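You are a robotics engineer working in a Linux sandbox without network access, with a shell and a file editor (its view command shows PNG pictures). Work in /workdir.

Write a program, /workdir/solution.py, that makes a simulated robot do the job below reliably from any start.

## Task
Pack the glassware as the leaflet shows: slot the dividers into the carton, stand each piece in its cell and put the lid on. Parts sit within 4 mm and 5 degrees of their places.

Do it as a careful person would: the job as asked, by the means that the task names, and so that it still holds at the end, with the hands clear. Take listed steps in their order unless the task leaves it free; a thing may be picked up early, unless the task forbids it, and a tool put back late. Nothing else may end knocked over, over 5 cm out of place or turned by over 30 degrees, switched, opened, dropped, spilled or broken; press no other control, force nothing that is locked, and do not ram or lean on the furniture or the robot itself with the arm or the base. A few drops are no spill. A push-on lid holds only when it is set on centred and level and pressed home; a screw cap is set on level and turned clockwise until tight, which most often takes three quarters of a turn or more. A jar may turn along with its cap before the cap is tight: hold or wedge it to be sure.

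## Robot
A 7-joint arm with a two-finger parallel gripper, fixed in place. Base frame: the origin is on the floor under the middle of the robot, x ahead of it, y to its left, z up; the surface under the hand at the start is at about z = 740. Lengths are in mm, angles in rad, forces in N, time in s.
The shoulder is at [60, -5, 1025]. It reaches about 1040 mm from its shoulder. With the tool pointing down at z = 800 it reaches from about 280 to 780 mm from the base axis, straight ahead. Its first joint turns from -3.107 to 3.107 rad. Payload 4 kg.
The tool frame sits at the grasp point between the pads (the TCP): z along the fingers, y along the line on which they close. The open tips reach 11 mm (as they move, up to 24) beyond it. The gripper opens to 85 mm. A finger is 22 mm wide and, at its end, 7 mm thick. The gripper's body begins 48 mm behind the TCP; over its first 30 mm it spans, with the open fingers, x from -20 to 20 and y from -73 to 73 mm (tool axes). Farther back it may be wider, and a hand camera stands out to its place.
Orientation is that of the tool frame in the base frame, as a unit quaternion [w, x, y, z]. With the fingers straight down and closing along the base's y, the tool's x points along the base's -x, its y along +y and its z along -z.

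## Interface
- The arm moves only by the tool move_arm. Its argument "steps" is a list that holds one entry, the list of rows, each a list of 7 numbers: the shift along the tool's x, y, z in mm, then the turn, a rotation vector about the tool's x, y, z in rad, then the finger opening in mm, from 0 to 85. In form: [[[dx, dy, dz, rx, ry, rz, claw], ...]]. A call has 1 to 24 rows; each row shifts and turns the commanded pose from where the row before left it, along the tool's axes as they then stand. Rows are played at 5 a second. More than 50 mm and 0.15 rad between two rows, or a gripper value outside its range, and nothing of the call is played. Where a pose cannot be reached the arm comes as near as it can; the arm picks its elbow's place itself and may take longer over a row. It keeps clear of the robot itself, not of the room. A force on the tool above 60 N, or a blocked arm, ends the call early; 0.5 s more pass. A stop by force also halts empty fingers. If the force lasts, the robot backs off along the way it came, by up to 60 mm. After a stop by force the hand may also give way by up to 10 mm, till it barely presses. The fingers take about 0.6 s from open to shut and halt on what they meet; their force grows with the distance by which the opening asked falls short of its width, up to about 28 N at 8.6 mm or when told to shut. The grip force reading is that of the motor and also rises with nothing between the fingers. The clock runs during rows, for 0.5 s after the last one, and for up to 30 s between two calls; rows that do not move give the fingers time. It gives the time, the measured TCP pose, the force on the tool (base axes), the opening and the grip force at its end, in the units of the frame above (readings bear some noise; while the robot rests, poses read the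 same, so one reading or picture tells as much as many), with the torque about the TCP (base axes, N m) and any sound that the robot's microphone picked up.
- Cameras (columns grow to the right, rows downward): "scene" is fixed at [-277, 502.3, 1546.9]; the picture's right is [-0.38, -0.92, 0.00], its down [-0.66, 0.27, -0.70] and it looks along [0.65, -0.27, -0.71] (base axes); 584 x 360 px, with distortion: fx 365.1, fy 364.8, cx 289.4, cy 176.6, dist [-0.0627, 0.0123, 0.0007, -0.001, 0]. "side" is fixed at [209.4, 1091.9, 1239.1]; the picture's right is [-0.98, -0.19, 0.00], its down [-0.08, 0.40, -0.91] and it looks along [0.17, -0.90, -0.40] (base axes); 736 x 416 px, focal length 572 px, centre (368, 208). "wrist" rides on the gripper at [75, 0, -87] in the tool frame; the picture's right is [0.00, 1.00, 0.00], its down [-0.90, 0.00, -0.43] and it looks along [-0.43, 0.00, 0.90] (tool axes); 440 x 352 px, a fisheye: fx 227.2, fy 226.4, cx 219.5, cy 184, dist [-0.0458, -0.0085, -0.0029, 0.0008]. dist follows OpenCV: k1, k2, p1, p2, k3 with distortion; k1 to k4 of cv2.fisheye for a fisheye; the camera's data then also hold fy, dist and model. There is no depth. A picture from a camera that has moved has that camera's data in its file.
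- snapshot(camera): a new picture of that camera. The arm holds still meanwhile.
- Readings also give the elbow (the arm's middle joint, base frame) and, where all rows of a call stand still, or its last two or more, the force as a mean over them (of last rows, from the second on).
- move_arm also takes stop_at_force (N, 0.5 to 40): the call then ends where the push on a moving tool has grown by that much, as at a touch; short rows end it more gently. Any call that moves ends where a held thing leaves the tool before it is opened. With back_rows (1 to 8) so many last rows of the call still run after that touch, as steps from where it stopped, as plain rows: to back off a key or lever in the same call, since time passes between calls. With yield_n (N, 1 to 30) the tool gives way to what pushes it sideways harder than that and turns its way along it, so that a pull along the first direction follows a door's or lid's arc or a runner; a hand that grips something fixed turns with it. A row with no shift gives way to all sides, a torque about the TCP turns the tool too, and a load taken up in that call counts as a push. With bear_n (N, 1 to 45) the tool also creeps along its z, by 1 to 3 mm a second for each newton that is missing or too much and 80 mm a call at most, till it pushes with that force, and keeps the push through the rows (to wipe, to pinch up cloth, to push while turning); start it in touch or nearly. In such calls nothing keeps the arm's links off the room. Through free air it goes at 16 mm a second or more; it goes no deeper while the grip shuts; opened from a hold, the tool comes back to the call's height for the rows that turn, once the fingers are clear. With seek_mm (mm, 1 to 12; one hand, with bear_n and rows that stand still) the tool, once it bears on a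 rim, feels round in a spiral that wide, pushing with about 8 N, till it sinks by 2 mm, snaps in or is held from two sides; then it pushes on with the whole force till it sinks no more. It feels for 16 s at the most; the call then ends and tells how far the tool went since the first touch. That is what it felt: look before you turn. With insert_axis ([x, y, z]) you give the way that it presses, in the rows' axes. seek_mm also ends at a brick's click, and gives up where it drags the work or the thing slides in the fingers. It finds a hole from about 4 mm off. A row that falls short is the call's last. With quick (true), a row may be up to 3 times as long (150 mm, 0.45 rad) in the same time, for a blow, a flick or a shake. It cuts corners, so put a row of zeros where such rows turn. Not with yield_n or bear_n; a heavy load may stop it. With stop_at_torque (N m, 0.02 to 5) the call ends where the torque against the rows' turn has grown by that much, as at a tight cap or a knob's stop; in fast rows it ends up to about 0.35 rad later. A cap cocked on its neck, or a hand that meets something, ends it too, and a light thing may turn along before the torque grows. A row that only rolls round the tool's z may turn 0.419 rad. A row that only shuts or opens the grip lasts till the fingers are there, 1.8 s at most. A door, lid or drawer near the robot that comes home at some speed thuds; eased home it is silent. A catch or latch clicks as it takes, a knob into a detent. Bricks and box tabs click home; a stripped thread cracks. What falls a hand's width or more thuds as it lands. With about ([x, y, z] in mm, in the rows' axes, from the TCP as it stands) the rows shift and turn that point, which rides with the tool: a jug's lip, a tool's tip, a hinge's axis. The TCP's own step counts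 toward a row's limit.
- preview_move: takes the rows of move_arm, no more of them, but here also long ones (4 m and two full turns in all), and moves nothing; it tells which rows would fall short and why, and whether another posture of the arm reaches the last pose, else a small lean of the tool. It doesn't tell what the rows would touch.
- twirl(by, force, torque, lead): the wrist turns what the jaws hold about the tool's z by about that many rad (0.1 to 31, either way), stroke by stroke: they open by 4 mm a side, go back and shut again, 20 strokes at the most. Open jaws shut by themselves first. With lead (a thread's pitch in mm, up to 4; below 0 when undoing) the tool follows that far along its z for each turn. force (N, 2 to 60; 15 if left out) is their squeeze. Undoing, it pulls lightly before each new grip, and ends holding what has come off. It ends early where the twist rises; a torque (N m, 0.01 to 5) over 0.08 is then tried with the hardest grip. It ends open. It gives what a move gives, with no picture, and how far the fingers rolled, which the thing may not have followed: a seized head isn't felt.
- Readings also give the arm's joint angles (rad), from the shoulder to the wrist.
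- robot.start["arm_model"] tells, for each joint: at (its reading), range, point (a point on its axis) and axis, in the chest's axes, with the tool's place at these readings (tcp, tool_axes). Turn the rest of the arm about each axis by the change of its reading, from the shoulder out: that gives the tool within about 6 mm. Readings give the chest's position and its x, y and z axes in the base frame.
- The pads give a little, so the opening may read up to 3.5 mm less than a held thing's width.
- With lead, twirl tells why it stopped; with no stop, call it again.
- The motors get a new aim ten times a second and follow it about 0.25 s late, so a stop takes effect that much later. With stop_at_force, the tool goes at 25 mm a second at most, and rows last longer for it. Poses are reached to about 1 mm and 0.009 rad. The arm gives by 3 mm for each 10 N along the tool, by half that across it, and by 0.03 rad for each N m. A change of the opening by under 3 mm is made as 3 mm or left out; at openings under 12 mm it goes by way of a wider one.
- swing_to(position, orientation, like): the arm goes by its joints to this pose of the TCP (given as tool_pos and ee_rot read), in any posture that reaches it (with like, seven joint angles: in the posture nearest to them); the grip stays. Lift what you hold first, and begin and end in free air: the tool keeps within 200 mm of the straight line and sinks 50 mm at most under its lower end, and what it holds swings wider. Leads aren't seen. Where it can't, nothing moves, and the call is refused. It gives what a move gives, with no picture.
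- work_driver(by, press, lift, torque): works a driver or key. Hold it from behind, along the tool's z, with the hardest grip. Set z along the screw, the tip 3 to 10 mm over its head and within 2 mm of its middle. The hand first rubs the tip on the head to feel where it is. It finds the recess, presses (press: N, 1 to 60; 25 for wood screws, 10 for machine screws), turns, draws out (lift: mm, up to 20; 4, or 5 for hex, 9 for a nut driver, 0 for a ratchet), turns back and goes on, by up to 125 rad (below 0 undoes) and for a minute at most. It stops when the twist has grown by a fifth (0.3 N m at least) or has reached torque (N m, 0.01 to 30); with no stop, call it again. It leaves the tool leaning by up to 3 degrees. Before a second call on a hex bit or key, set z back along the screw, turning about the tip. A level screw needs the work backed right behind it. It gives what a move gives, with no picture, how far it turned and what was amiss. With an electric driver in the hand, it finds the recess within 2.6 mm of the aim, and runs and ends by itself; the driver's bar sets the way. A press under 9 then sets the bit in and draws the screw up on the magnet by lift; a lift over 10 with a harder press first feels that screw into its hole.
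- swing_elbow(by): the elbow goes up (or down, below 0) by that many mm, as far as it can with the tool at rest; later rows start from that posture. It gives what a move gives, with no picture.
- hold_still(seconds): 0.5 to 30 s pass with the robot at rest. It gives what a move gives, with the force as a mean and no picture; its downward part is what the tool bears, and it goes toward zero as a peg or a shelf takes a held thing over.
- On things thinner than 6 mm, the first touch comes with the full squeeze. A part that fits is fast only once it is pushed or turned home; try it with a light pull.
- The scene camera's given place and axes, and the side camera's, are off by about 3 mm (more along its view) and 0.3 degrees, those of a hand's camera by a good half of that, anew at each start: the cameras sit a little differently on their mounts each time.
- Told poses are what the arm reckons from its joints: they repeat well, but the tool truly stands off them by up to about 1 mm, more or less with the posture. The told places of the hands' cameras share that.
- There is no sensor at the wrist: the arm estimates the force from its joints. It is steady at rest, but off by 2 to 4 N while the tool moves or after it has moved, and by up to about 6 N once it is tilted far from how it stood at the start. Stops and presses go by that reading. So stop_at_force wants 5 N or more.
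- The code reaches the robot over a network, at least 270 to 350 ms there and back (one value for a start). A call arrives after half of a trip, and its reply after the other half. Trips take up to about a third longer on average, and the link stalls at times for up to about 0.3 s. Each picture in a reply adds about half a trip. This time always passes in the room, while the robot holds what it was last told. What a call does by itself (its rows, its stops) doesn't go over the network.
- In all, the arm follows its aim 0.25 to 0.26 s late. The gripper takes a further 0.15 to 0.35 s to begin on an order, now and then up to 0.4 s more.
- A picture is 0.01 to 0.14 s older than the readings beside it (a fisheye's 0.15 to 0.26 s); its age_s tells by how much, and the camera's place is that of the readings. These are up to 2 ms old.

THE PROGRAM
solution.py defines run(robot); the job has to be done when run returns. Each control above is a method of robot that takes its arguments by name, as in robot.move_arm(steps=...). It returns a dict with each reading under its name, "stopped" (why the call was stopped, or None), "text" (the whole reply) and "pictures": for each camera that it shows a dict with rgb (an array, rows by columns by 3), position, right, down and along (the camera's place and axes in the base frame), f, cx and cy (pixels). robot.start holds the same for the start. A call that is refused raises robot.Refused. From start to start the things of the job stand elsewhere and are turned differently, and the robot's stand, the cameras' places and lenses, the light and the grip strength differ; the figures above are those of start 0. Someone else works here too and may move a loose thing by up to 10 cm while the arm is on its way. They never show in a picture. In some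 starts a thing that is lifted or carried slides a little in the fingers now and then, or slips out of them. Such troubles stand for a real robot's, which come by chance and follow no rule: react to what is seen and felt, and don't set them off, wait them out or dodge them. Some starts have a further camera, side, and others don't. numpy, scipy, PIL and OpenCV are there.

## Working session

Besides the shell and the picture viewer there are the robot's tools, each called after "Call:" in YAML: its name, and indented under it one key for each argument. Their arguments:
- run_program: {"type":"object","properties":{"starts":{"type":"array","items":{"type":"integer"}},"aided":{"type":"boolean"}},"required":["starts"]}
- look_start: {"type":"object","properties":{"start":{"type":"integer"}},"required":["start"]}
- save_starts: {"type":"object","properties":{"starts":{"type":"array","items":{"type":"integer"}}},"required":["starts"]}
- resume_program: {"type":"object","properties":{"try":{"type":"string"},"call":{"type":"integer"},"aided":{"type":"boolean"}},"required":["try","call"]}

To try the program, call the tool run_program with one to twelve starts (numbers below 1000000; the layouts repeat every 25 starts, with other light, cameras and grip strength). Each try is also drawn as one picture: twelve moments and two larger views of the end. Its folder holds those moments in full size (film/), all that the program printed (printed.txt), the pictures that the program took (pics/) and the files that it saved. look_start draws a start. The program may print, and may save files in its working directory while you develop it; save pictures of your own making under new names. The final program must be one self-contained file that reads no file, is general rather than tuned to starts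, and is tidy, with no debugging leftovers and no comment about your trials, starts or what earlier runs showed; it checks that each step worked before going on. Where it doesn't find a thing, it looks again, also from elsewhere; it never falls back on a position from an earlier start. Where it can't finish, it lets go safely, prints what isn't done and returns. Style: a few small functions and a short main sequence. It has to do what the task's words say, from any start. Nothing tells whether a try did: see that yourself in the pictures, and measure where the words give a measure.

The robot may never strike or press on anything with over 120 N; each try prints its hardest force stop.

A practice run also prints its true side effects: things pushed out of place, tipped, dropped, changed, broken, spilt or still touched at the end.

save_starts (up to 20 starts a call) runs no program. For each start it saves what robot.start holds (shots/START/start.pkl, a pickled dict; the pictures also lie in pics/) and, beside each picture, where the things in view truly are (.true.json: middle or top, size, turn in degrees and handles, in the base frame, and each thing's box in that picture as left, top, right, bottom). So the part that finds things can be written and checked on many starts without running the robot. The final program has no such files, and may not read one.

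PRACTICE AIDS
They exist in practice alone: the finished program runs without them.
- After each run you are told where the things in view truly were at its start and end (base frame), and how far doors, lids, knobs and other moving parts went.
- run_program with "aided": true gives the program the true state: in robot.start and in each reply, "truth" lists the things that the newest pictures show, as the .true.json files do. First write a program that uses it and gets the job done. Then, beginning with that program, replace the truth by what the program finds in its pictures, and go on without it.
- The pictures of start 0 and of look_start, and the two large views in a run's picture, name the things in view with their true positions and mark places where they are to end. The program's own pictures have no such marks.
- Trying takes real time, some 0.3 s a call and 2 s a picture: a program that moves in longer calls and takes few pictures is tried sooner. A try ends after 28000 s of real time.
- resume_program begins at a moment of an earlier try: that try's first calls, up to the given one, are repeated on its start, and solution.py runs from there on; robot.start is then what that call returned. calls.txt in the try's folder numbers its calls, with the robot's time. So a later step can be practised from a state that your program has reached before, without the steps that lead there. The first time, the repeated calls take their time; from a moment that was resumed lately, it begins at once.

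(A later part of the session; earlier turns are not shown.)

```bash
cd /workdir && ls && wc -l src/*.py && cat build.sh && cat src/a*.py src/b*.py src/c*.py
```

```text
__pycache__
arm.py
build.sh
dev_log.py
dm0.pkl
dv.py
fitlib.py
geo.py
k.py
lib.py
m.py
mont.py
nt.sh
pics
runs
shots
solution.py
src
start0
t1.py
t10.py
t11.py
t12.py
t13.py
t14.py
t15.py
t16.py
t17.py
t18.py
t19.py
t2.py
t20.py
t21.py
t22.py
t23.py
t24.py
t25.py
t26.py
t27.py
t28.py
t29.py
t3.py
t30.py
t31.py
t32.py
t33.py
t4.py
t5.py
t6.py
t7.py
t8.py
t9.py
tr.py
v
x.py
x_all.py
x_none.py
x_pieces.py
x_strips.py
x_survey.py
  232 src/a_base.py
   58 src/b_fit.py
  170 src/c_arm.py
   58 src/d_kit.py
   72 src/e_dividers.py
  134 src/f_see_pieces.py
  183 src/g_pieces.py
  105 src/h_lid.py
   67 src/i_main.py
 1079 total
#!/bin/bash
cd /workdir; cat src/*.py > lib.py
if [ -n "$1" ]; then cat lib.py dev_log.py $1 > solution.py; else cp lib.py solution.py; fi
python3 -m py_compile solution.py
"""Packs the glassware: dividers into the carton, each piece into its cell, the lid on top.

Poses are 4x4 matrices in mm. The kit frame has its origin under the middle of the carton,
x along the carton, y away from the divider racks, and z as in the base frame.
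"""
import itertools
from contextlib import suppress
from dataclasses import dataclass

import cv2
import numpy as np
from numpy.linalg import inv, norm
from scipy.ndimage import gaussian_filter1d, map_coordinates
from scipy.optimize import least_squares
from scipy.spatial.transform import Rotation

# Measures of the kit (mm).
TABLE_Z, TRAY_Z, FLOOR_Z, RIM_Z = 740.0, 754.0, 758.0, 807.0
PITCH, INNER, WALL = 57.0, (112.5, 84.0), 9.0
TRAY = ((-440.0, -225.0), (400.0, 120.0))
STRIP_HEIGHT, PIECE_HEIGHT = 56.0, 76.0
RADII = {"jar": (21.0, 21.0), "glass": (20.2, 22.5), "beaker": (19.4, 23.0)}
RACKS = [(235, 0, -150), (235, 0, -190), (178, 285, -200), (178, 285, -165), (178, 285, -130)]
DIVIDER_TOP = FLOOR_Z + STRIP_HEIGHT
LID_HALF, LID_HEIGHT, LID_SEAT, HANDLE_HALF, HANDLE_HEIGHT = (126.0, 97.5), 66.0, 840.0, (50.0, 8.0), 25.0
BLOCKS = [((*TRAY[0], 0), (*TRAY[1], TRAY_Z)), ((-135, -107, 0), (135, 107, TRAY_Z + 20)),
          ((-122, -93, 0), (122, 93, DIVIDER_TOP)),
          ((-100, -202, 0), (-76, -138, TRAY_Z + 14)), ((76, -202, 0), (100, -138, TRAY_Z + 14))]

# Where to look for pieces and for the lid, and where a piece can be set down between two grips.
LOOKOUTS = [(-260, -120), (-440, -110), (-430, 100), (-260, 110), (0, -180), (0, 0), (-340, -10), (-180, 0),
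            (-580, -60), (-350, 240), (-560, 150), (-550, -200), (-350, -200), (-150, -190), (-60, 150), (200, -160)]
LID_LOOKOUTS = [(320, 20), (250, -30), (400, 60), (300, -150), (0, 0), (150, 0), (-300, 0)]
RESTS = [(0, -175), *itertools.product((-220, -290, -360), (-150, -80, -10, 60))]

# The height at which the tool and its load pass over everything, and the opening that takes in a piece.
SAFE_Z, PIECE_OPENING = 935.0, 62.0

# The leaflet: the place and heading of each divider, and the cells of each kind of piece.
SLOTS = [(0, 28.5, 0), (0, -28.5, 0), (0, 0, np.pi / 2), (-57, 0, np.pi / 2), (57, 0, np.pi / 2)]
CELLS = ([("jar", x, 0) for x in (85.5, 28.5, -28.5, -85.5)]
         + [("glass", x, y) for x in (28.5, -28.5) for y in (57, -57)]
         + [("beaker", x, y) for x in (85.5, -85.5) for y in (57, -57)])

# The mast on the robot's stand, and the furthest turn of the first joint toward it.
MAST, MAST_BEARING = (-58.0, 165.0), 1.4


class Trouble(Exception):
    """A step could not be done."""


# ---------------------------------------------------------------- geometry

def pose(at=(0, 0, 0), turn=(0, 0, 0)):
    """The pose with this position and rotation vector."""
    m = np.eye(4)
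    m[:3, :3], m[:3, 3] = Rotation.from_rotvec(turn).as_matrix(), at
    return m


def flat(x, y, z=0.0, yaw=0.0):
    return pose((x, y, z), (0, 0, yaw))


def downward(at, yaw, lean=0.0):
    """A tool pose with the fingers down and the camera on the side of yaw, leaning that way."""
    return flat(*at, yaw) @ pose(turn=(np.pi, 0, 0)) @ pose(turn=(0, lean, 0))


def raised(m, by):
    return pose((0, 0, by)) @ m


def aloft(m):
    return raised(m, max(SAFE_Z - m[2, 3], 0))


def apart(a, b):
    """The level distance between two points."""
    return norm(np.subtract(a[:2], b[:2]))


def carry(m, points):
    return np.asarray(points, float) @ m[:3, :3].T + m[:3, 3]


def turn_of(m):
    return Rotation.from_matrix(m[:3, :3]).as_rotvec()


def yaw_of(m):
    return np.arctan2(m[1, 0], m[0, 0])


def wrap(angle, period=2 * np.pi):
    return (angle + period / 2) % period - period / 2


def unit(v):
    return v / (norm(v, axis=-1, keepdims=True) + 1e-9)


def tip_reach(opening):
    """How far the finger tips reach beyond the TCP; they swing on links of 57 mm."""
    return 0.92 * np.sqrt(57.15 ** 2 - (opening / 2 - 4.9) ** 2) - 28.6


def pinch(frame, depth, width):
    """The tool's pose whose tips, shut to this width, end depth beyond the frame's origin."""
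    return frame @ pose((0, 0, depth - tip_reach(width)))


def box_points(low, high, step=1e3):
    axes = [np.linspace(a, b, 2 + int(abs(b - a) / step)) for a, b in zip(low, high)]
    return np.stack(np.meshgrid(*axes), -1).reshape(-1, 3)


# ---------------------------------------------------------------- pictures

class View:
    """A picture with its camera model; a hand camera's view also knows the tool's pose."""

    def __init__(self, picture, tool=None, mount=None, opening=85.0):
        self.cam, self.rgb = picture, picture["rgb"].astype(np.float32)
        told = np.eye(4)
        told[:3] = np.column_stack([picture[k] for k in ("right", "down", "along", "position")])
        self.pose, self.tool = told if tool is None else tool @ mount, tool
        self.light = self.rgb @ np.float32([0.6, 0.4, 0.0])
        r, g, b = np.moveaxis(self.rgb, 2, 0)
        self.tint = {"jar": np.maximum(r - 1.35 * np.maximum(g, b), 0), "glass": np.maximum(g - np.maximum(r, b), 0),
                     "beaker": np.maximum(b - r - 2 * np.maximum(g - b, 0), -10), "card": np.maximum(r - b, 0)}
        self.mask = np.zeros(self.light.shape, np.uint8)
        self.mask[3:-3, 3:-3] = 1
        if tool is not None:
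            self.hide_hand(opening)

    def hide_hand(self, opening):
        rows, columns = np.indices(self.mask.shape)
        self.mask[np.hypot(columns - self.cam["cx"], rows - self.cam["cy"]) > 0.95 * self.cam["f"]] = 0
        half, tip = opening / 2, tip_reach(opening)
        finger = box_points((-12, half - 0.5, tip - 45), (12, half + 11, tip + 1))
        links = np.vstack([box_points((-20, half - 2, tip - 44), (20, half + 30, tip - 40)),
                           box_points((-20, 4, -70), (20, 90, -62))])
        for part, side in itertools.product((finger, links), (1, -1)):
            corners = self.project(carry(self.tool, part * (1, side, 1)))
            cv2.fillConvexPoly(self.mask, cv2.convexHull(corners.astype(np.int32)), 0)
        self.mask[int(0.88 * len(self.mask)):] = 0

    def project(self, points):
        """Pixels of points of the base frame."""
        x, y, z = np.moveaxis((points - self.pose[:3, 3]) @ self.pose[:3, :3], -1, 0)
        k = self.cam.get("dist", np.zeros(5))
        if self.cam.get("model") == "fisheye":
            r = np.hypot(x, y) + 1e-9
            t = np.minimum(np.arctan2(r, z), 1.5)
            scale = t * np.polyval([*k[3::-1], 1], t * t) / r
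            a, b = x * scale, y * scale
        else:
            a, b = x / np.maximum(z, 1), y / np.maximum(z, 1)
            r2 = np.minimum(a * a + b * b, 2)
            scale = np.polyval([k[4], k[1], k[0], 1], r2)
            a, b = (a * scale + 2 * k[2] * a * b + k[3] * (r2 + 2 * a * a),
                    b * scale + 2 * k[3] * a * b + k[2] * (r2 + 2 * b * b))
        f = self.cam["f"]
        return np.stack([self.cam["cx"] + f * a, self.cam["cy"] + self.cam.get("fy", f) * b], -1)

    def sample(self, image, points):
        """The image's values at a 2-d array of points, and whether each is in sight."""
        pixels = self.project(points).astype(np.float32)
        return (cv2.remap(image, pixels, None, cv2.INTER_LINEAR),
                cv2.remap(self.mask, pixels, None, cv2.INTER_NEAREST))


def plan_grid(centre, half, step, z):
    """A square of points on a level plane, along the axes of the pose centre."""
    x, y = np.meshgrid(*[np.arange(-half, half + step / 2, step)] * 2)
    points = carry(centre, np.dstack([x, y, 0 * x]))
    points[..., 2] = z
    return points


def bright_lines(view, grid, step):
    """How much each point of the grid stands out as a narrow bright line."""
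    light, seen = view.sample(view.light, grid)
    light = np.log(light + 15)
    ridge = cv2.GaussianBlur(light, (0, 0), 2 / step) - cv2.GaussianBlur(light, (0, 0), 7 / step)
    return np.clip(ridge, -0.08, 0.08) * cv2.erode(seen, np.ones((5, 5)))


def search_lines(views, lines, centre, half, step, z, yaws):
    """The pose within half of centre at which a level figure of bright lines fits best, and its score."""
    rim = int((norm(lines, axis=-1).max() + 20) / step)
    grid = plan_grid(centre, half + rim * step, step, z)
    ridges = sum(bright_lines(v, grid, step) for v in views) / len(views)
    best = (None, -np.inf)
    for yaw in yaws:
        figure = np.zeros((2 * rim + 1,) * 2, np.float32)
        ends = (np.asarray(lines) @ flat(0, 0, yaw=yaw)[:2, :2].T / step + rim) * 16
        cv2.polylines(figure, ends.round().astype(np.int32), False, 1, shift=4)
        figure = cv2.GaussianBlur(figure / figure.sum(), (0, 0), 2 / step)
        figure -= cv2.GaussianBlur(figure, (0, 0), 7 / step)
        _, score, _, (column, row) = cv2.minMaxLoc(cv2.matchTemplate(ridges, figure, cv2.TM_CCORR))
        if score > best[1]:
            best = flat(*grid[row + rim, column + rim, :2], yaw=yaw_of(centre) + yaw), score
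    return best


def bar_measures(half_length, half_width, yaw):
    """On a grid of 2 mm: how far each point is along a bar, and how far beyond its outline."""
    x, y = np.meshgrid(*[np.arange(-half_length - 16, half_length + 17, 2.0)] * 2)
    along, across = x * np.cos(yaw) + y * np.sin(yaw), y * np.cos(yaw) - x * np.sin(yaw)
    return along, np.maximum(abs(along) - half_length, abs(across) - half_width)


def balanced(inside, outside):
    return np.float32(inside / inside.sum() - outside / outside.sum())


def figure_peaks(view, image, grid, figures, least):
    """The points of the grid where one of the figures of weights fits the image best, and which one."""
    plan, seen = view.sample(image, grid)
    scores = np.array([cv2.filter2D(plan, -1, figure) for figure in figures])
    best = scores.max(0) * cv2.erode(seen, np.ones((15, 15)))
    peaks = np.argwhere((best > least) & (best == cv2.dilate(best, np.ones((13, 13)))))
    return [(grid[r, c], scores[:, r, c].argmax()) for r, c in sorted(peaks, key=lambda p: -best[tuple(p)])[:10]]


def kit_lines():
    x, y = np.add(INNER, WALL / 2)
    rim = [((-x, s * y), (x, s * y)) for s in (1, -1)] + [((s * x, -y), (s * x, y)) for s in (1, -1)]
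    return np.array(rim + [((x - length / 2, y), (x + length / 2, y)) for length, x, y in RACKS])


# ---------------------------------------------------------------- fitting edges

DARK_LINE, RISE, ANY_STEP, BRIGHT_LINE = range(4)


def edge(a, b, count, kind, side=(0, 0, 0)):
    """Samples of a straight edge: point, tangent, the way to its brighter side, and its kind."""
    a, b = np.asarray(a, float), np.asarray(b, float)
    points = a + (np.arange(count)[:, None] + 0.5) / count * (b - a)
    return np.hstack([points, np.tile([*unit(b - a), *side, kind], (count, 1))])


def match(view, image, edges, place, reach):
    """Finds each edge sample within reach pixels across its direction: points, pixels, normals."""
    at, ahead, beside = (view.project(carry(place, edges[:, :3] + d)) for d in (0, edges[:, 3:6], edges[:, 6:9]))
    along = unit(ahead - at)
    across = along[:, ::-1] * (-1, 1)
    across *= np.where(((beside - at) * across).sum(1) < 0, -1, 1)[:, None]
    shifts = np.arange(-reach - 4, reach + 4.1, 0.25)
    lines = (at[:, None] + shifts[:, None] * across[:, None]).astype(np.float32)
    profile = sum(cv2.remap(image, lines + np.float32(k * along[:, None]), None, cv2.INTER_CUBIC) for k in (-1, 0, 1))
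    profile = np.atleast_3d(profile / 3)
    slope = 4 * gaussian_filter1d(profile, 3, axis=1, order=1)
    bend = 25 * gaussian_filter1d(profile.mean(2), 5, axis=1, order=2)
    fit = np.choose(edges[:, 9:].astype(int), [bend, slope.mean(2), norm(slope, axis=2), -bend])[:, 15:-15]
    peaks = (fit[:, 1:-1] >= fit[:, :-2]) & (fit[:, 1:-1] >= fit[:, 2:])
    best = np.argmax(peaks * fit[:, 1:-1] * (1 - 0.5 * (shifts[16:-16] / reach) ** 2), axis=1) + 1
    before, top, after = (fit[np.arange(len(fit)), best + k] for k in (-1, 0, 1))
    shift = shifts[15 + best] + 0.125 * (before - after) / np.minimum(before - 2 * top + after, -1e-9)
    seen = cv2.remap(view.mask, lines[:, 12:-12], None, cv2.INTER_NEAREST).all(1) & (norm(ahead - at, axis=1) > 0.15)
    good = seen & (top > 2) & (top >= before) & (top >= after)
    return edges[good, :3], (at + shift[:, None] * across)[good], across[good], seen.sum()


def fit_edges(views, outline, place, spread, reaches=(6, 4, 2.5, 2), image=lambda view: view.light):
    """Finds the numbers x, each about zero within its spread, that lay a model on the pictures.

    place(x, view) is the model's pose and outline(camera) its edges as seen from that point of the
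    model's frame. Returns x and the share of the edges in sight that were met within a pixel.
    """
    spread = np.asarray(spread, float)
    x = np.zeros(len(spread))

    def misses(x):
        return np.concatenate([((v.project(carry(place(x, v), points)) - pixels) * across).sum(1)
                               for v, (points, pixels, across, _) in zip(views, found)])

    for reach in reaches:
        found = [match(v, image(v), outline((inv(place(x, v)) @ v.pose)[:3, 3]), place(x, v), reach) for v in views]
        for _ in range(4):
            miss = misses(x)
            weight = 3 / np.hypot(1, miss / (0.2 * reach))
            slopes = np.column_stack([(misses(x + 1e-3 * d) - miss) * 1e3 for d in np.diag(spread)])
            x = x - spread * np.linalg.lstsq(np.vstack([slopes * weight[:, None], np.eye(len(x))]),
                                             np.r_[miss * weight, x / spread], rcond=None)[0]
    return x, np.sum(abs(misses(x)) < 1) / max(sum(f[3] for f in found), 20)


# ---------------------------------------------------------------- the arm

class Arm:
    """Moves the tool to poses of the base frame and takes pictures."""

    def __init__(self, robot):
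        self.robot, self.state, self.claw, self.source = robot, robot.start, 85.0, None
        model, chest = robot.start["arm_model"], pose(robot.start["chest position"])
        chest[:3, :3] = np.transpose(robot.start["chest axes"])
        self.home = chest @ pose(model["tcp"], Rotation.from_matrix(np.transpose(model["tool_axes"])).as_rotvec())
        self.angles, self.limits = np.array(model["at"]), np.array(model["range"])
        self.pivots, self.axes = carry(chest, model["point"]), unit(np.array(model["axis"]) @ chest[:3, :3].T)
        self.aim, self.mount = self.home, inv(self.home) @ View(robot.start["pictures"]["wrist"]).pose

    @property
    def tool(self):
        return pose(self.state["tool_pos"], Rotation.from_quat(np.roll(self.state["ee_rot"], -1)).as_rotvec())

    @property
    def width(self):
        return self.state["grip_width"]

    def bearing(self, m):
        return np.arctan2(*(m[:2, 3] - self.pivots[0, :2])[::-1])

    def twist(self, m):
        """How far the camera's side is turned from pointing away from the robot; the wrist cannot pass pi."""
        return wrap(np.arctan2(m[0, 1], -m[1, 1]) - self.bearing(m))

    def chain(self, angles):
        """The tool's pose at these joint angles, and each joint's pivot and axis."""
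        m, pivots, axes = np.eye(4), [], []
        for pivot, axis, turn in zip(self.pivots, self.axes,
                                     Rotation.from_rotvec(self.axes * (angles - self.angles)[:, None]).as_matrix()):
            pivots.append(carry(m, pivot))
            axes.append(m[:3, :3] @ axis)
            m = m @ np.block([[turn, (pivot - turn @ pivot)[:, None]], [np.eye(4)[3:]]])
        return m @ self.home, np.array(pivots), np.array(axes)

    def posture(self, target):
        """Joint angles with the elbow up that reach the target with room to spare, or None."""
        low, high = self.limits[:, 0] + 0.1, self.limits[:, 1] - 0.1
        low[3], high[0] = 0.3, MAST_BEARING
        angles = np.array([self.bearing(target), 0.7, 0, 1.3, 0, 1.1, self.twist(target)])
        for _ in range(30):
            angles = np.clip(angles, low, high)
            m, pivots, axes = self.chain(angles)
            miss = np.r_[target[:3, 3] - m[:3, 3], 300 * turn_of(target @ inv(m))]
            if norm(miss) < 1:
                links = np.linspace([pivots[3], pivots[5]], [pivots[5], m[:3, 3]], 8)
                clear = norm(links[..., :2] - MAST, axis=-1).min() > 95 and norm((pivots[5] - pivots[0])[:2]) > 240
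                return angles if clear else None
            slopes = np.vstack([np.cross(axes, m[:3, 3] - pivots).T, 300 * axes.T])
            push = slopes.T @ miss
            slopes[:, ((angles <= low) & (push < 0)) | ((angles >= high) & (push > 0))] = 0
            step = slopes.T @ np.linalg.solve(slopes @ slopes.T + 100 * np.eye(6), miss)
            angles = angles + step * min(1, 0.4 / abs(step).max())
        return None

    def reaches(self, *targets):
        return all(self.posture(target) is not None for target in targets)

    def line(self, a, b, step):
        """Poses one row apart from a to b, turning the way that the wrist allows."""
        swing = self.twist(b) - self.twist(a) + wrap(self.bearing(b) - self.bearing(a))
        rest = turn_of(inv(a) @ flat(0, 0, yaw=-swing) @ b)
        count = int(max(norm(b[:3, 3] - a[:3, 3]) / step, (abs(swing) + norm(rest)) / 0.14) * 0.999) + 1
        for t in np.arange(1, count + 1) / count:
            m = flat(0, 0, yaw=t * swing) @ a @ pose(turn=t * rest)
            m[:3, 3] = (1 - t) * a[:3, 3] + t * b[:3, 3]
            yield m

    def go(self, *targets, step=45.0, **guard):
        """Moves straight through the targets; only a guarded move may end early."""
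        path = [self.aim]
        for target in targets:
            path += self.line(path[-1], target, step)
        for first in range(0, len(path) - 1, 24):
            part = path[first:first + 25]
            rows = [[*d[:3, 3], *turn_of(d), self.claw] for d in (inv(a) @ b for a, b in zip(part, part[1:]))]
            if not self.arrived(self.robot.move_arm(steps=[np.array(rows).tolist()], **guard), part[-1]):
                if guard:
                    return
                raise Trouble("the arm was stopped on its way")

    def arrived(self, reply, target):
        """Takes in the reply to a move and tells whether the tool came to the target."""
        self.state = reply
        there = not reply["stopped"] and norm((self.tool - target)[:3, 3]) < 12
        self.aim = target if there else self.tool
        if not there: note('SHORT', self, inv(target) @ self.tool, reply["stopped"])
        return there

    def travel(self, target):
        """Goes to a pose through the free air over the bench, by the joints, which also puts the elbow up."""
        over = next((m for m in (aloft(target), target) if self.reaches(m)), None)
        if over is None:
            raise Trouble("a place is out of reach")
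        self.rise()
        turn = np.roll(Rotation.from_matrix(over[:3, :3]).as_quat(), 1)
        try:
            self.arrived(self.robot.swing_to(position=over[:3, 3].tolist(), orientation=turn.tolist(),
                                             like=self.posture(over).tolist()), over)
        except self.robot.Refused as e:
            note('REFUSED', self, e)
            self.go(over)
        if not np.allclose(self.aim, target):
            self.go(target, step=20)

    def rise(self):
        if self.aim[2, 3] < SAFE_Z - 5:
            self.go(aloft(self.aim), step=20)

    def lower(self, target, force=8):
        """Goes slowly to the target, stopping at a touch; tells how far short of it the tool is."""
        self.go(target, step=4, stop_at_force=force)
        return norm((self.tool - target)[:3, 3])

    def grip(self, opening):
        self.claw, self.source = float(opening), None
        self.go(self.aim)

    def take(self, target, width, name):
        """Lowers the open fingers onto a thing of this width and shuts them; remembers where it was taken."""
        if self.lower(target, 7) > 3:
            raise Trouble(f"the way to the {name} is blocked")
        self.grip(max(width - 16, 0))
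        self.source, self.held_width = self.aim, width
        self.check_hold(name)

    @property
    def holding(self):
        return self.source is not None and abs(self.width - self.held_width) < 1.5 + 0.15 * self.held_width

    def check_hold(self, name):
        if not self.holding:
            raise Trouble(f"the {name} is not in the fingers")

    def let_go(self):
        self.grip(min(self.width + 14, 85))

    def put_back(self):
        """Returns what the fingers hold to where it was taken, lets go and rises."""
        with suppress(Trouble):
            if self.holding:
                if apart(self.aim[:3, 3], self.source[:3, 3]) > 3:
                    self.rise()
                    self.go(aloft(self.source), step=25)
                self.lower(self.source, 12)
        with suppress(Trouble):
            if self.source is not None:
                self.let_go()
            self.rise()

    def look(self):
        picture = self.robot.snapshot(camera="wrist")["pictures"]["wrist"]
        return View(picture, self.tool, self.mount, self.width)

    def look_at(self, point, distance, yaw=None):
        """A view of the point from this distance, from as straight above as the arm reaches."""
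        yaw = self.bearing(pose(point)) if yaw is None else yaw
        for lean in np.arange(0, 1, 0.1):
            target = downward(point, yaw, lean) @ pose((0, 0, -distance))
            if self.reaches(target):
                break
        self.claw = 85.0
        self.travel(target)
        return self.look()
```

```bash
cd /workdir && cat src/d*.py src/e*.py
```

```text
# ---------------------------------------------------------------- the carton

def carton_outline(camera, dividers=0):
    """The carton's rim in the kit frame, with its grooves, or else with the first so many dividers."""
    parts = [edge(*carry(flat(x, y, DIVIDER_TOP, yaw), [(8 - length / 2, 0, 0), (length / 2 - 8, 0, 0)]), 16, BRIGHT_LINE)
             for (length, _, _), (x, y, yaw) in zip(RACKS, SLOTS[:dividers])]
    for axis, side in itertools.product((0, 1), (1, -1)):
        out, along, up = side * np.eye(3)[axis], np.eye(3)[1 - axis], np.eye(3)[2]
        face, cells = out * INNER[axis] + up * RIM_Z, 3 + axis
        for k in np.arange(cells) - (cells - 1) / 2:
            a, b = (face + along * (k * PITCH + d) for d in (-20, 20))
            parts += [edge(a, b, 4, RISE, out), edge(a + WALL * out, b + WALL * out, 4, RISE, -out)]
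        for k in np.arange(cells - 1) - (cells - 2) / 2 if dividers < (2, 5)[axis] else ():
            top = face + along * k * PITCH
            parts.append(edge(top + 1.5 * out, top + 4 * out, 2, DARK_LINE))
            if unit(top - camera) @ out > 0.15:
                parts.append(edge(top - 45 * up, top - 3 * up, 8, DARK_LINE))
    return np.vstack(parts)


def fit_carton(views, kit, dividers=0, reaches=(6, 4, 2.5, 2)):
    """The kit frame that fits these views best, and the share of the carton's edges that agree."""
    x, share = fit_edges(views, lambda camera: carton_outline(camera, dividers), lambda x, view: kit @ flat(*x),
                         (10, 10, 1, 0.05), reaches)
    return kit @ flat(*x), share


def find_kit(arm):
    """Looks for the carton and the racks where the fixed cameras suggest them, then all round."""
    yaws = np.radians(np.arange(0, 360, 2.5))
    hints = [search_lines([View(picture)], kit_lines(), np.eye(4), 900, 4, RIM_Z, yaws)[0]
             for name, picture in arm.robot.start["pictures"].items() if name != "wrist"]
    places = [m for m in hints if 350 < norm(m[:2, 3]) < 850]
    for place in places + [flat(0, 0, yaw=a) @ flat(580, 0) for a in (0, 0.7, -0.7, 1.4, -1.4)]:
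        view = arm.look_at((*place[:2, 3], RIM_Z), 270)
        kit, _ = search_lines([view], kit_lines(), place, 300, 3, RIM_Z, yaws)
        kit, share = fit_carton([view], kit, 0, (8, 6, 4, 2.5, 2))
        if share > 0.5:
            return kit
    raise Trouble("the carton is not to be seen")


def calibrate(arm, kit):
    """Views the carton from three sides, which tells both its place and how the camera sits on the hand."""
    views = []
    for x, y, yaw, lean in ((-20, 0, np.pi, 0), (-80, 0, np.pi / 2, 0), (0, -60, np.pi / 2, 0.45),
                            (80, 0, np.pi / 2, 0), (20, 0, 0, 0)):
        arm.travel(kit @ downward((x, y, SAFE_Z), yaw, lean))
        views.append(arm.look())
    x, share = fit_edges(views, carton_outline,
                         lambda x, view: view.pose @ inv(pose(x[4:7], x[7:])) @ inv(view.pose) @ kit @ flat(*x[:4]),
                         (10, 10, 0.5, 0.05, 3, 3, 3, 0.005, 0.005, 0.005), (8, 6, 4, 2.5, 2, 2))
    if share < 0.5:
        raise Trouble("the carton is not clear in the pictures")
    arm.mount = arm.mount @ pose(x[4:7], x[7:])
    return kit @ flat(*x[:4])


# ---------------------------------------------------------------- the dividers

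def fit_strip(view, length, guess, spread, reaches=(6, 4, 2.5, 2)):
    """The pose of the middle of a strip's top edge, and the share of that edge that agrees. Blur may widen it."""
    half = length / 2
    outline = np.vstack([edge((6 - half, 1.5 * s, 0), (half - 6, 1.5 * s, 0), 24, RISE, (0, -s, 0)) for s in (1, -1)]
                        + [edge((s * half, -0.3, -3), (s * half, 0.3, -3), 2, RISE, (-s, 0, 0)) for s in (1, -1)])
    x, share = fit_edges([view], lambda camera: outline,
                         lambda x, view: guess @ flat(*x[:4]) @ np.diag([1, 1 + x[4], 1, 1]), (*spread, 0.3), reaches)
    return guess @ flat(*x[:4]), share


def held_strip(view, length, held):
    """The held strip's pose in the tool's frame, as the view shows it."""
    strip, share = fit_strip(view, length, view.tool @ held, (4, 2, 0.1, 0.02))
    return inv(view.tool) @ strip, share


def take_strip(arm, kit, length, x, y):
    """Grips a strip in its rack and returns its pose in the tool's frame. The lean shows its far end."""
    grip = pinch(downward((0, 0, -10), 0, 0.35), 12, 3)
    strip = kit @ flat(x, y, TRAY_Z + STRIP_HEIGHT)
    arm.claw = 85.0
    arm.travel(strip @ flat(-40, 0, 85) @ grip)
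    strip, share = fit_strip(arm.look(), length, strip, (4, 4, 0.1, 0.03), (10, 6, 4, 2.5, 2))
    note('rack', arm, share, inv(kit) @ strip)
    if share < 0.6:
        raise Trouble("the divider is not in its rack")
    arm.claw = 14.0
    arm.go(raised(strip @ grip, 32), step=15)
    arm.take(strip @ grip, 3, "divider")
    return inv(arm.tool) @ strip


def fit_divider(bench, number):
    """Takes a strip from its rack and lowers it into its grooves, feeling for them from side to side."""
    def tool(height, along=0.0, aside=0.0):
        return bench.kit @ flat(x, y, height + STRIP_HEIGHT, yaw) @ flat(along, aside) @ inv(held)

    arm, length, (x, y, yaw) = bench.arm, RACKS[number][0], SLOTS[number]
    held = take_strip(arm, bench.kit, *RACKS[number])
    gripped, _ = held_strip(arm.look(), length, held)
    arm.rise()
    arm.go(aloft(tool(RIM_Z)), step=25)
    for along, sweep in ((0, 1.2), (1.2, 1.8), (-1.2, 1.8)):
        arm.go(tool(DIVIDER_TOP + 10), step=15)
        arm.check_hold("divider")
        view, old = arm.look(), bench.kit
        bench.place_carton([view], number)
        seen, share = held_strip(view, length, gripped)
        note('hover', arm, share, inv(gripped) @ seen, inv(held) @ gripped, inv(old) @ bench.kit)
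        if share < 0.5 or abs((inv(gripped) @ seen)[0, 3]) > 1.5:
            raise Trouble("the divider has slid in the fingers")
        held = seen @ flat((inv(seen) @ held)[0, 3], 0)
        arm.go(tool(RIM_Z + 2, along), step=4)
        arm.go(*[tool(RIM_Z - 1.5, along, aside) for aside in (0, sweep, -sweep, 0)], step=0.6)
        short = arm.lower(tool(RIM_Z - 8, along), 6)
        short = short if short > 3 else arm.lower(tool(FLOOR_Z - 1.5), 12)
        note('down', arm, short)
        arm.check_hold("divider")
        if short < 8 and arm.tool[2, 3] < RIM_Z + 30:
            break
    else:
        raise Trouble("the divider does not go down")
    arm.let_go()
    arm.rise()
    strip, share = fit_strip(arm.look(), length, bench.kit @ flat(x, y, DIVIDER_TOP, yaw), (0.1, 2, 0.1, 0.01))
    note('seated', arm, share, inv(bench.kit) @ strip)
    if share < 0.5 or apart(carry(inv(bench.kit), strip[:3, 3]), (x, y)) > 3.5:
        raise Trouble("the divider is not in its place")
```

```bash
cd /workdir && cat src/f*.py src/g*.py
```

```text
# ---------------------------------------------------------------- seeing the pieces

STANDING_PLAY, LYING_PLAY = (5, 5, 0.3, 0.003, 0.003, 0.003), (0.5, 5, 5, 0.2, 0.003, 0.003)


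@dataclass
class Piece:
    """A piece as seen: its pose has the origin in its middle and z toward its top.

    share is how much of its outline agreed; trust also counts that the view was steep and that it stands.
    """
    kind: str
    pose: np.ndarray
    share: float = 0.0
    trust: float = 0.0

    @property
    def at(self):
        return self.pose[:3, 3]

    @property
    def standing(self):
        return self.pose[2, 2] > 0.7

    def overlaps(self, other):
        return apart(self.at, other.at) < 38 and abs(self.at[2] - other.at[2]) < 30


def cone_outline(camera, ends, radii):
    """The silhouette of a tapered cylinder between two heights."""
    reach = radii[0] + (radii[1] - radii[0]) * (camera[2] - ends[0]) / (ends[1] - ends[0])
    angles, parts = np.linspace(0, 2 * np.pi, 36, endpoint=False), []
    out = np.column_stack([np.cos(angles), np.sin(angles), 0 * angles])
    for end, radius, face_seen in zip(ends, radii, (camera[2] < ends[0], camera[2] > ends[1])):
        rim = out[(out @ camera > reach) != face_seen]
        points = rim * radius + (0, 0, end)
        inward = unit((0, 0, np.mean(ends)) - points)
        parts.append(np.column_stack([points, np.cross((0, 0, 1), rim), inward, np.full(len(rim), RISE)]))
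    if norm(camera[:2]) > reach + 8:
        for side in (1, -1):
            angle = np.arctan2(camera[1], camera[0]) + side * np.arccos(np.clip(reach / norm(camera[:2]), -1, 1))
            way = np.array([np.cos(angle), np.sin(angle), 0])
            count = int(1 + (ends[1] - ends[0]) / 4 * norm(unit(camera)[:2]))
            parts.append(edge(way * radii[0] + (0, 0, ends[0]), way * radii[1] + (0, 0, ends[1]), count, RISE, -way))
    return np.vstack(parts)


def piece_outline(camera, kind):
    """The edges of a piece's tinted parts; of a jar these are the cap and, from the side, the foot."""
    if kind != "jar":
        return cone_outline(camera, (-37.5, 37.7), RADII[kind])
    bands = [(22.5, 37.5), (-37, -26)] if abs(unit(camera)[2]) < 0.7 else [(22.5, 37.5)]
    return np.vstack([cone_outline(camera, band, RADII[kind]) for band in bands])


def fit_piece(view, kind, guess, spread, outline=piece_outline):
    """Refines a piece's pose; spread gives its freedom along and about its own axes."""
    x, share = fit_edges([view], lambda camera: outline(camera, kind), lambda x, view: guess @ pose(x[:3], x[3:]),
                         spread, image=lambda view: view.tint[kind])
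    piece = Piece(kind, guess @ pose(x[:3], x[3:]), share)
    piece.trust = share + 0.4 * piece.standing + 2 * unit(view.pose[:3, 3] - piece.at)[2]
    return piece


def fit_rim(view, kind, guess):
    """Refines the place of a standing piece by its top alone, which also shows in a cell."""
    def outline(camera, kind):
        return cone_outline(camera, (36, 37.7), (RADII[kind][1],) * 2) if kind != "jar" else piece_outline(camera, kind)

    return fit_piece(view, kind, guess, STANDING_PLAY, outline)


def refit_piece(view, piece):
    """The piece as this view shows it; a lying one is also tried the other way round."""
    if piece.standing:
        return max(fit_piece(view, piece.kind, piece.pose, STANDING_PLAY), fit_rim(view, piece.kind, piece.pose),
                   key=lambda p: p.share)
    fits = [fit_piece(view, piece.kind, piece.pose @ pose(turn=(turn, 0, 0)), LYING_PLAY) for turn in (0, np.pi)]
    note('  ways', LOG['arm'], *[f.share for f in fits])
    return fits[1] if fits[1].share > fits[0].share + 0.1 else fits[0]


def ground_height(kit, point):
    place = carry(inv(kit), point)[:2]
    if np.all(abs(place) < INNER):
        return FLOOR_Z
    return TRAY_Z if np.all((place > TRAY[0]) & (place < TRAY[1])) else TABLE_Z


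def tinted(view, kind):
    return np.clip(view.tint[kind] / (view.rgb.max(2) + 20) / 0.3, 0, 1)


def spot_standing(view, kit, kind, centre, half):
    x, y = np.meshgrid(*[np.arange(-30, 31, 2.0)] * 2)
    ring = balanced(abs(np.hypot(x, y) - 20) < 2, abs(np.hypot(x, y) - 27) < 2)
    grid = plan_grid(flat(*centre), half, 2, TRAY_Z + PIECE_HEIGHT)
    for point, _ in figure_peaks(view, tinted(view, kind), grid, [ring], 0.2):
        guess = flat(*point[:2], ground_height(kit, point) + PIECE_HEIGHT / 2)
        piece = fit_piece(view, kind, guess, STANDING_PLAY)
        if piece.share > (0.76 if kind == "jar" else 0.55):
            yield piece


def has_label(view, jar):
    """Whether a lying jar shows its pale label between two dark bands."""
    toward = unit((inv(jar.pose) @ view.pose)[:3, 3] * (1, 1, 0))
    across = np.cross(toward, (0, 0, 1))
    bands = [[22 * unit(toward + k * across) + (0, 0, z) for k in np.linspace(-1, 1, 9)] for z in (-32, -18, -6, 10)]
    foot, *label, neck = np.median(view.sample(view.rgb[..., 1], carry(jar.pose, bands))[0], axis=1)
    return min(label) > 1.6 * max(foot, neck)


def spot_lying(view, kit, kind, centre, half):
    yaws, bars = np.radians(np.arange(0, 360 if kind == "jar" else 180, 15)), []
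    for yaw in yaws:
        along, beyond = bar_measures(38, 22, yaw)
        weight = (along > 22) + 0.3 * (along > 2) + 0.3 * (along < -27) if kind == "jar" else 1
        bars.append(balanced((beyond < -2) * weight, abs(beyond - 7) < 4))
    grid = plan_grid(flat(*centre), half, 2, TABLE_Z + 25)
    for point, k in figure_peaks(view, tinted(view, kind), grid, bars, 0.42):
        guess = flat(*point[:2], ground_height(kit, point) + 22, yaws[k])
        for way in (np.pi / 2, -np.pi / 2):
            piece = fit_piece(view, kind, guess @ pose(turn=(0, way, 0)), LYING_PLAY)
            if piece.share > 0.4 and has_label(view, piece) if kind == "jar" else piece.share > 0.65:
                yield piece


def spot_pieces(view, kit, centre, half):
    """All that looks like a piece within half of the centre; one thing may give several guesses."""
    return [piece for kind, spot in itertools.product(RADII, (spot_standing, spot_lying))
            for piece in spot(view, kit, kind, centre[:2], half)]


# ---------------------------------------------------------------- the bench

def hand_points(opening):
    """Points all over the fingers, the gripper, the camera and the wrist, in the tool's frame."""
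    half, tip = opening / 2, tip_reach(opening)
    side = np.vstack([box_points((-11, half, tip - 24), (11, half + 7.5, tip), 6),
                      box_points((-14, half, -48), (14, half + 28, tip - 27), 12),
                      box_points((-20, 0, -78), (20, half + 34, -48), 15)])
    return np.vstack([side, side * (1, -1, 1), box_points((-42, -42, -280), (42, 42, -85), 25),
                      box_points((40, -30, -115), (95, 30, -70), 15)])


class Bench:
    """What is known of the bench: the kit's place, the loose pieces as last seen, and the packed ones."""

    def __init__(self, arm):
        self.arm, self.kit, self.loose, self.packed = arm, None, [], []

    def place_carton(self, views, dividers):
        """Follows the carton, which has some play between its corner stops."""
        kit, share = fit_carton(views, self.kit, dividers)
        note('  carton', self.arm, share, inv(self.kit) @ kit)
        if share < 0.4:
            raise Trouble("the carton is not where it was")
        self.kit = kit

    def look_over(self, point):
        """Looks for pieces round the point; what lies right there is judged anew, elsewhere the better sight counts."""
        self.loose = [p for p in self.loose if apart(p.at, point) > 70]
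        view = self.arm.look_at((*point[:2], TRAY_Z + PIECE_HEIGHT), 170)
        for piece in sorted(spot_pieces(view, self.kit, point, 200), key=lambda p: -p.trust):
            if not any(piece.overlaps(p) for p in self.packed + [p for p in self.loose if p.trust >= piece.trust]):
                self.loose = [p for p in self.loose if not piece.overlaps(p)] + [piece]
        note('field', self.arm, ' '.join('%s%s(%d,%d)%.2f' % (p.kind[0], '' if p.standing else '_', *carry(inv(self.kit), p.at)[:2], p.share) for p in self.loose))

    def find(self, kind):
        """A loose piece of this kind, just seen from straight above: a standing one near the carton if there is one."""
        lookouts, point = [carry(self.kit, (x, y, 0)) for x, y in LOOKOUTS], None
        for _ in range(len(lookouts) + 12):
            piece = min((p for p in self.loose if p.kind == kind), default=None,
                        key=lambda p: apart(p.at, self.kit[:3, 3]) + 500 * (not p.standing))
            if piece is None and not lookouts:
                break
            if piece is not None and point is not None and apart(piece.at, point) < 25:
                return piece
            point = lookouts.pop(0) if piece is None else piece.at
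            with suppress(Trouble):
                self.look_over(point)
        raise Trouble(f"no further {kind} is to be seen")

    def room(self, tool, but=None):
        """The least distance of the open hand at this pose from the table, the kit and all pieces but one."""
        points = carry(tool, hand_points(PIECE_OPENING))
        local = carry(inv(self.kit), points)
        gaps = [local[:, 2] - TABLE_Z] + [np.maximum(low - local, local - high).max(1) for low, high in BLOCKS]
        for piece in self.loose + self.packed:
            if piece is not but:
                x, y, z = carry(inv(piece.pose), points).T
                gaps.append(np.maximum(np.hypot(x, y) - 23, abs(z) - PIECE_HEIGHT / 2))
        return np.min(gaps)


# ---------------------------------------------------------------- handling the pieces

def grasps(piece):
    """Poses of the tool in the piece's frame that hold it, each with a cost.

    A standing piece is held by its top, so that the tips stay over the dividers. For a lying piece
    the first and cheapest grasps slant from its top's side, which lets the hand stand it up.
    """
    if piece.standing:
        for yaw, lean in itertools.product(np.radians(np.arange(0, 360, 15)), (0, 0.1, 0.2, 0.3, 0.45, 0.6)):
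            yield pinch(downward((0, 0, PIECE_HEIGHT / 2 - 8.5), yaw, lean), 9 - 11 * np.sin(lean), 44), 10 * lean
        return
    up = np.arctan2(*piece.pose[2, 1::-1])
    for side, slant, roll in itertools.product((0, np.pi), np.linspace(0.4, -0.8, 7), (0, -0.2, 0.2, -0.4, 0.4)):
        frame = flat(0, 0, 6, up + roll) @ pose(turn=(0, -np.pi / 2 - slant, 0)) @ flat(0, 0, yaw=side)
        yield pinch(frame, 12, 44), (0 if slant > 0.3 and not side else 15 + 4 * abs(slant)) + 8 * abs(roll)


def first_reached(arm, places, held):
    """Of these poses of a held thing, the first one that the arm reaches, also from above."""
    return next((place for place in places if arm.reaches(place @ inv(held), aloft(place @ inv(held)))), None)


def cell_pose(bench, held, x, y):
    """The piece's pose in its cell with the fingers toward two corners, or None if the grip does not suit."""
    if held[2, 2] > -0.94:
        return None
    heading = yaw_of(pose(turn=(np.pi, 0, 0)) @ held)
    places = [bench.kit @ flat(x, y, FLOOR_Z + PIECE_HEIGHT / 2, heading + k * np.pi / 4) for k in (1, 3, 5, 7)]
    return first_reached(bench.arm, sorted(places, key=lambda place: abs(bench.arm.twist(place @ inv(held)))), held)


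def rest_pose(bench, held):
    """A pose on a free spot of the tray from which the piece can be taken better: upright if the grip allows."""
    def upright(spot):
        return spot @ flat(0, 0, PIECE_HEIGHT / 2)

    def lying(spot):
        return spot @ pose((0, 0, 21.5), (0, np.pi / 2, 0)) @ flat(0, 0, yaw=np.arctan2(-held[2, 1], held[2, 0]))

    def can_be_stood_up(place):
        tool = place @ next(grasps(Piece("", place)))[0]
        return bench.room(tool) > 4 and abs(arm.twist(tool)) < 2.4 and arm.reaches(tool)

    arm = bench.arm
    spots = [bench.kit @ flat(x, y, TRAY_Z, yaw) for x, y in RESTS for yaw in np.radians(np.arange(0, 360, 30))]
    spots = [s for s in spots if all(apart(s[:3, 3], p.at) > 90 for p in bench.loose)]
    standing = [p for p in map(upright, spots) if held[2, 2] < -0.25 and bench.room(p @ inv(held)) > 20]
    standing.sort(key=lambda p: abs(arm.twist(p @ inv(held))) // 1.7)
    laid = (p for p in map(lying, spots) if bench.room(p @ inv(held)) > 3 and can_be_stood_up(p))
    return first_reached(arm, itertools.chain(standing, laid), held)


def plan_move(bench, piece, cell):
    """The roomiest grasp of the piece and the pose to bring it to: its cell if it can be done, else a resting place."""
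    arm, choices = bench.arm, []
    for grasp, cost in grasps(piece):
        room = bench.room(piece.pose @ grasp, piece)
        if room > 0.5:
            choices.append((cost + 1.5 * abs(arm.twist(piece.pose @ grasp)) - 2 * min(room, 8), grasp))
    ranked = [grasp for _, grasp in sorted(choices, key=lambda choice: choice[0])]
    goals = [lambda held: cell_pose(bench, held, *cell)] if cell and piece.standing else []
    for goal in goals + [lambda held: rest_pose(bench, held)]:
        for grasp in itertools.islice((g for g in ranked if first_reached(arm, [piece.pose], inv(g)) is not None), 12):
            if (place := goal(inv(grasp))) is not None:
                return grasp, place
    return None


def move_piece(bench, piece, grasp, place):
    """Checks from close by that the piece is still there, then takes it and sets it down at the place."""
    arm, kind = bench.arm, piece.kind
    arm.claw = PIECE_OPENING
    arm.travel(raised(piece.pose @ grasp, 40 if piece.standing else 55))
    near = refit_piece(arm.look(), piece)
    note('near', arm, near.share, inv(piece.pose) @ near.pose, 'grasp', inv(bench.kit) @ piece.pose @ grasp)
    if near.share < 0.4 or norm(near.at - piece.at) > 5 or near.pose[:3, 2] @ piece.pose[:3, 2] < 0:
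        raise Trouble(f"the {kind} is not where it was seen")
    arm.go(raised(near.pose @ grasp, 25 if piece.standing else 40), step=10)
    arm.take(near.pose @ grasp, 44, kind)
    tool = place @ inv(near.pose) @ arm.tool
    arm.rise()
    arm.go(aloft(tool), step=30)
    arm.check_hold(kind)
    arm.look()
    short = arm.lower(raised(tool, -1))
    note('down', arm, short)
    arm.check_hold(kind)
    if short > 14:
        raise Trouble(f"the {kind} does not go down")
    arm.let_go()
    bench.loose = [p for p in bench.loose if p is not piece] + [Piece(kind, place)]
    arm.go(raised(arm.aim, 60), step=15)


def cell_filled(bench, view, kind, x, y):
    """The piece of this kind that the view shows standing in the middle of the cell, or None."""
    place = bench.kit @ flat(x, y, FLOOR_Z + PIECE_HEIGHT / 2)
    piece = fit_rim(view, kind, place)
    note('  filled', bench.arm, piece.share, inv(place) @ piece.pose)
    return piece if piece.share > 0.55 and apart(piece.at, place[:3, 3]) < 3 else None


def pack_piece(bench, kind, x, y):
    """Brings a piece into its cell, if need be by way of resting places and after moving neighbours away."""
    for _ in range(8):
        wanted = bench.find(kind)
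        for piece in sorted(bench.loose, key=lambda p: apart(p.at, wanted.at))[:4]:
            if (plan := plan_move(bench, piece, (x, y) if piece is wanted else None)) is not None:
                break
        else:
            raise Trouble(f"the {kind} cannot be reached")
        move_piece(bench, piece, *plan)
        if apart(plan[1][:3, 3], carry(bench.kit, (x, y, 0))) < 10:
            if (packed := cell_filled(bench, bench.arm.look(), kind, x, y)) is not None:
                bench.loose.pop()
                bench.packed.append(packed)
                return
    raise Trouble(f"the {kind} does not come to stand in its cell")
```

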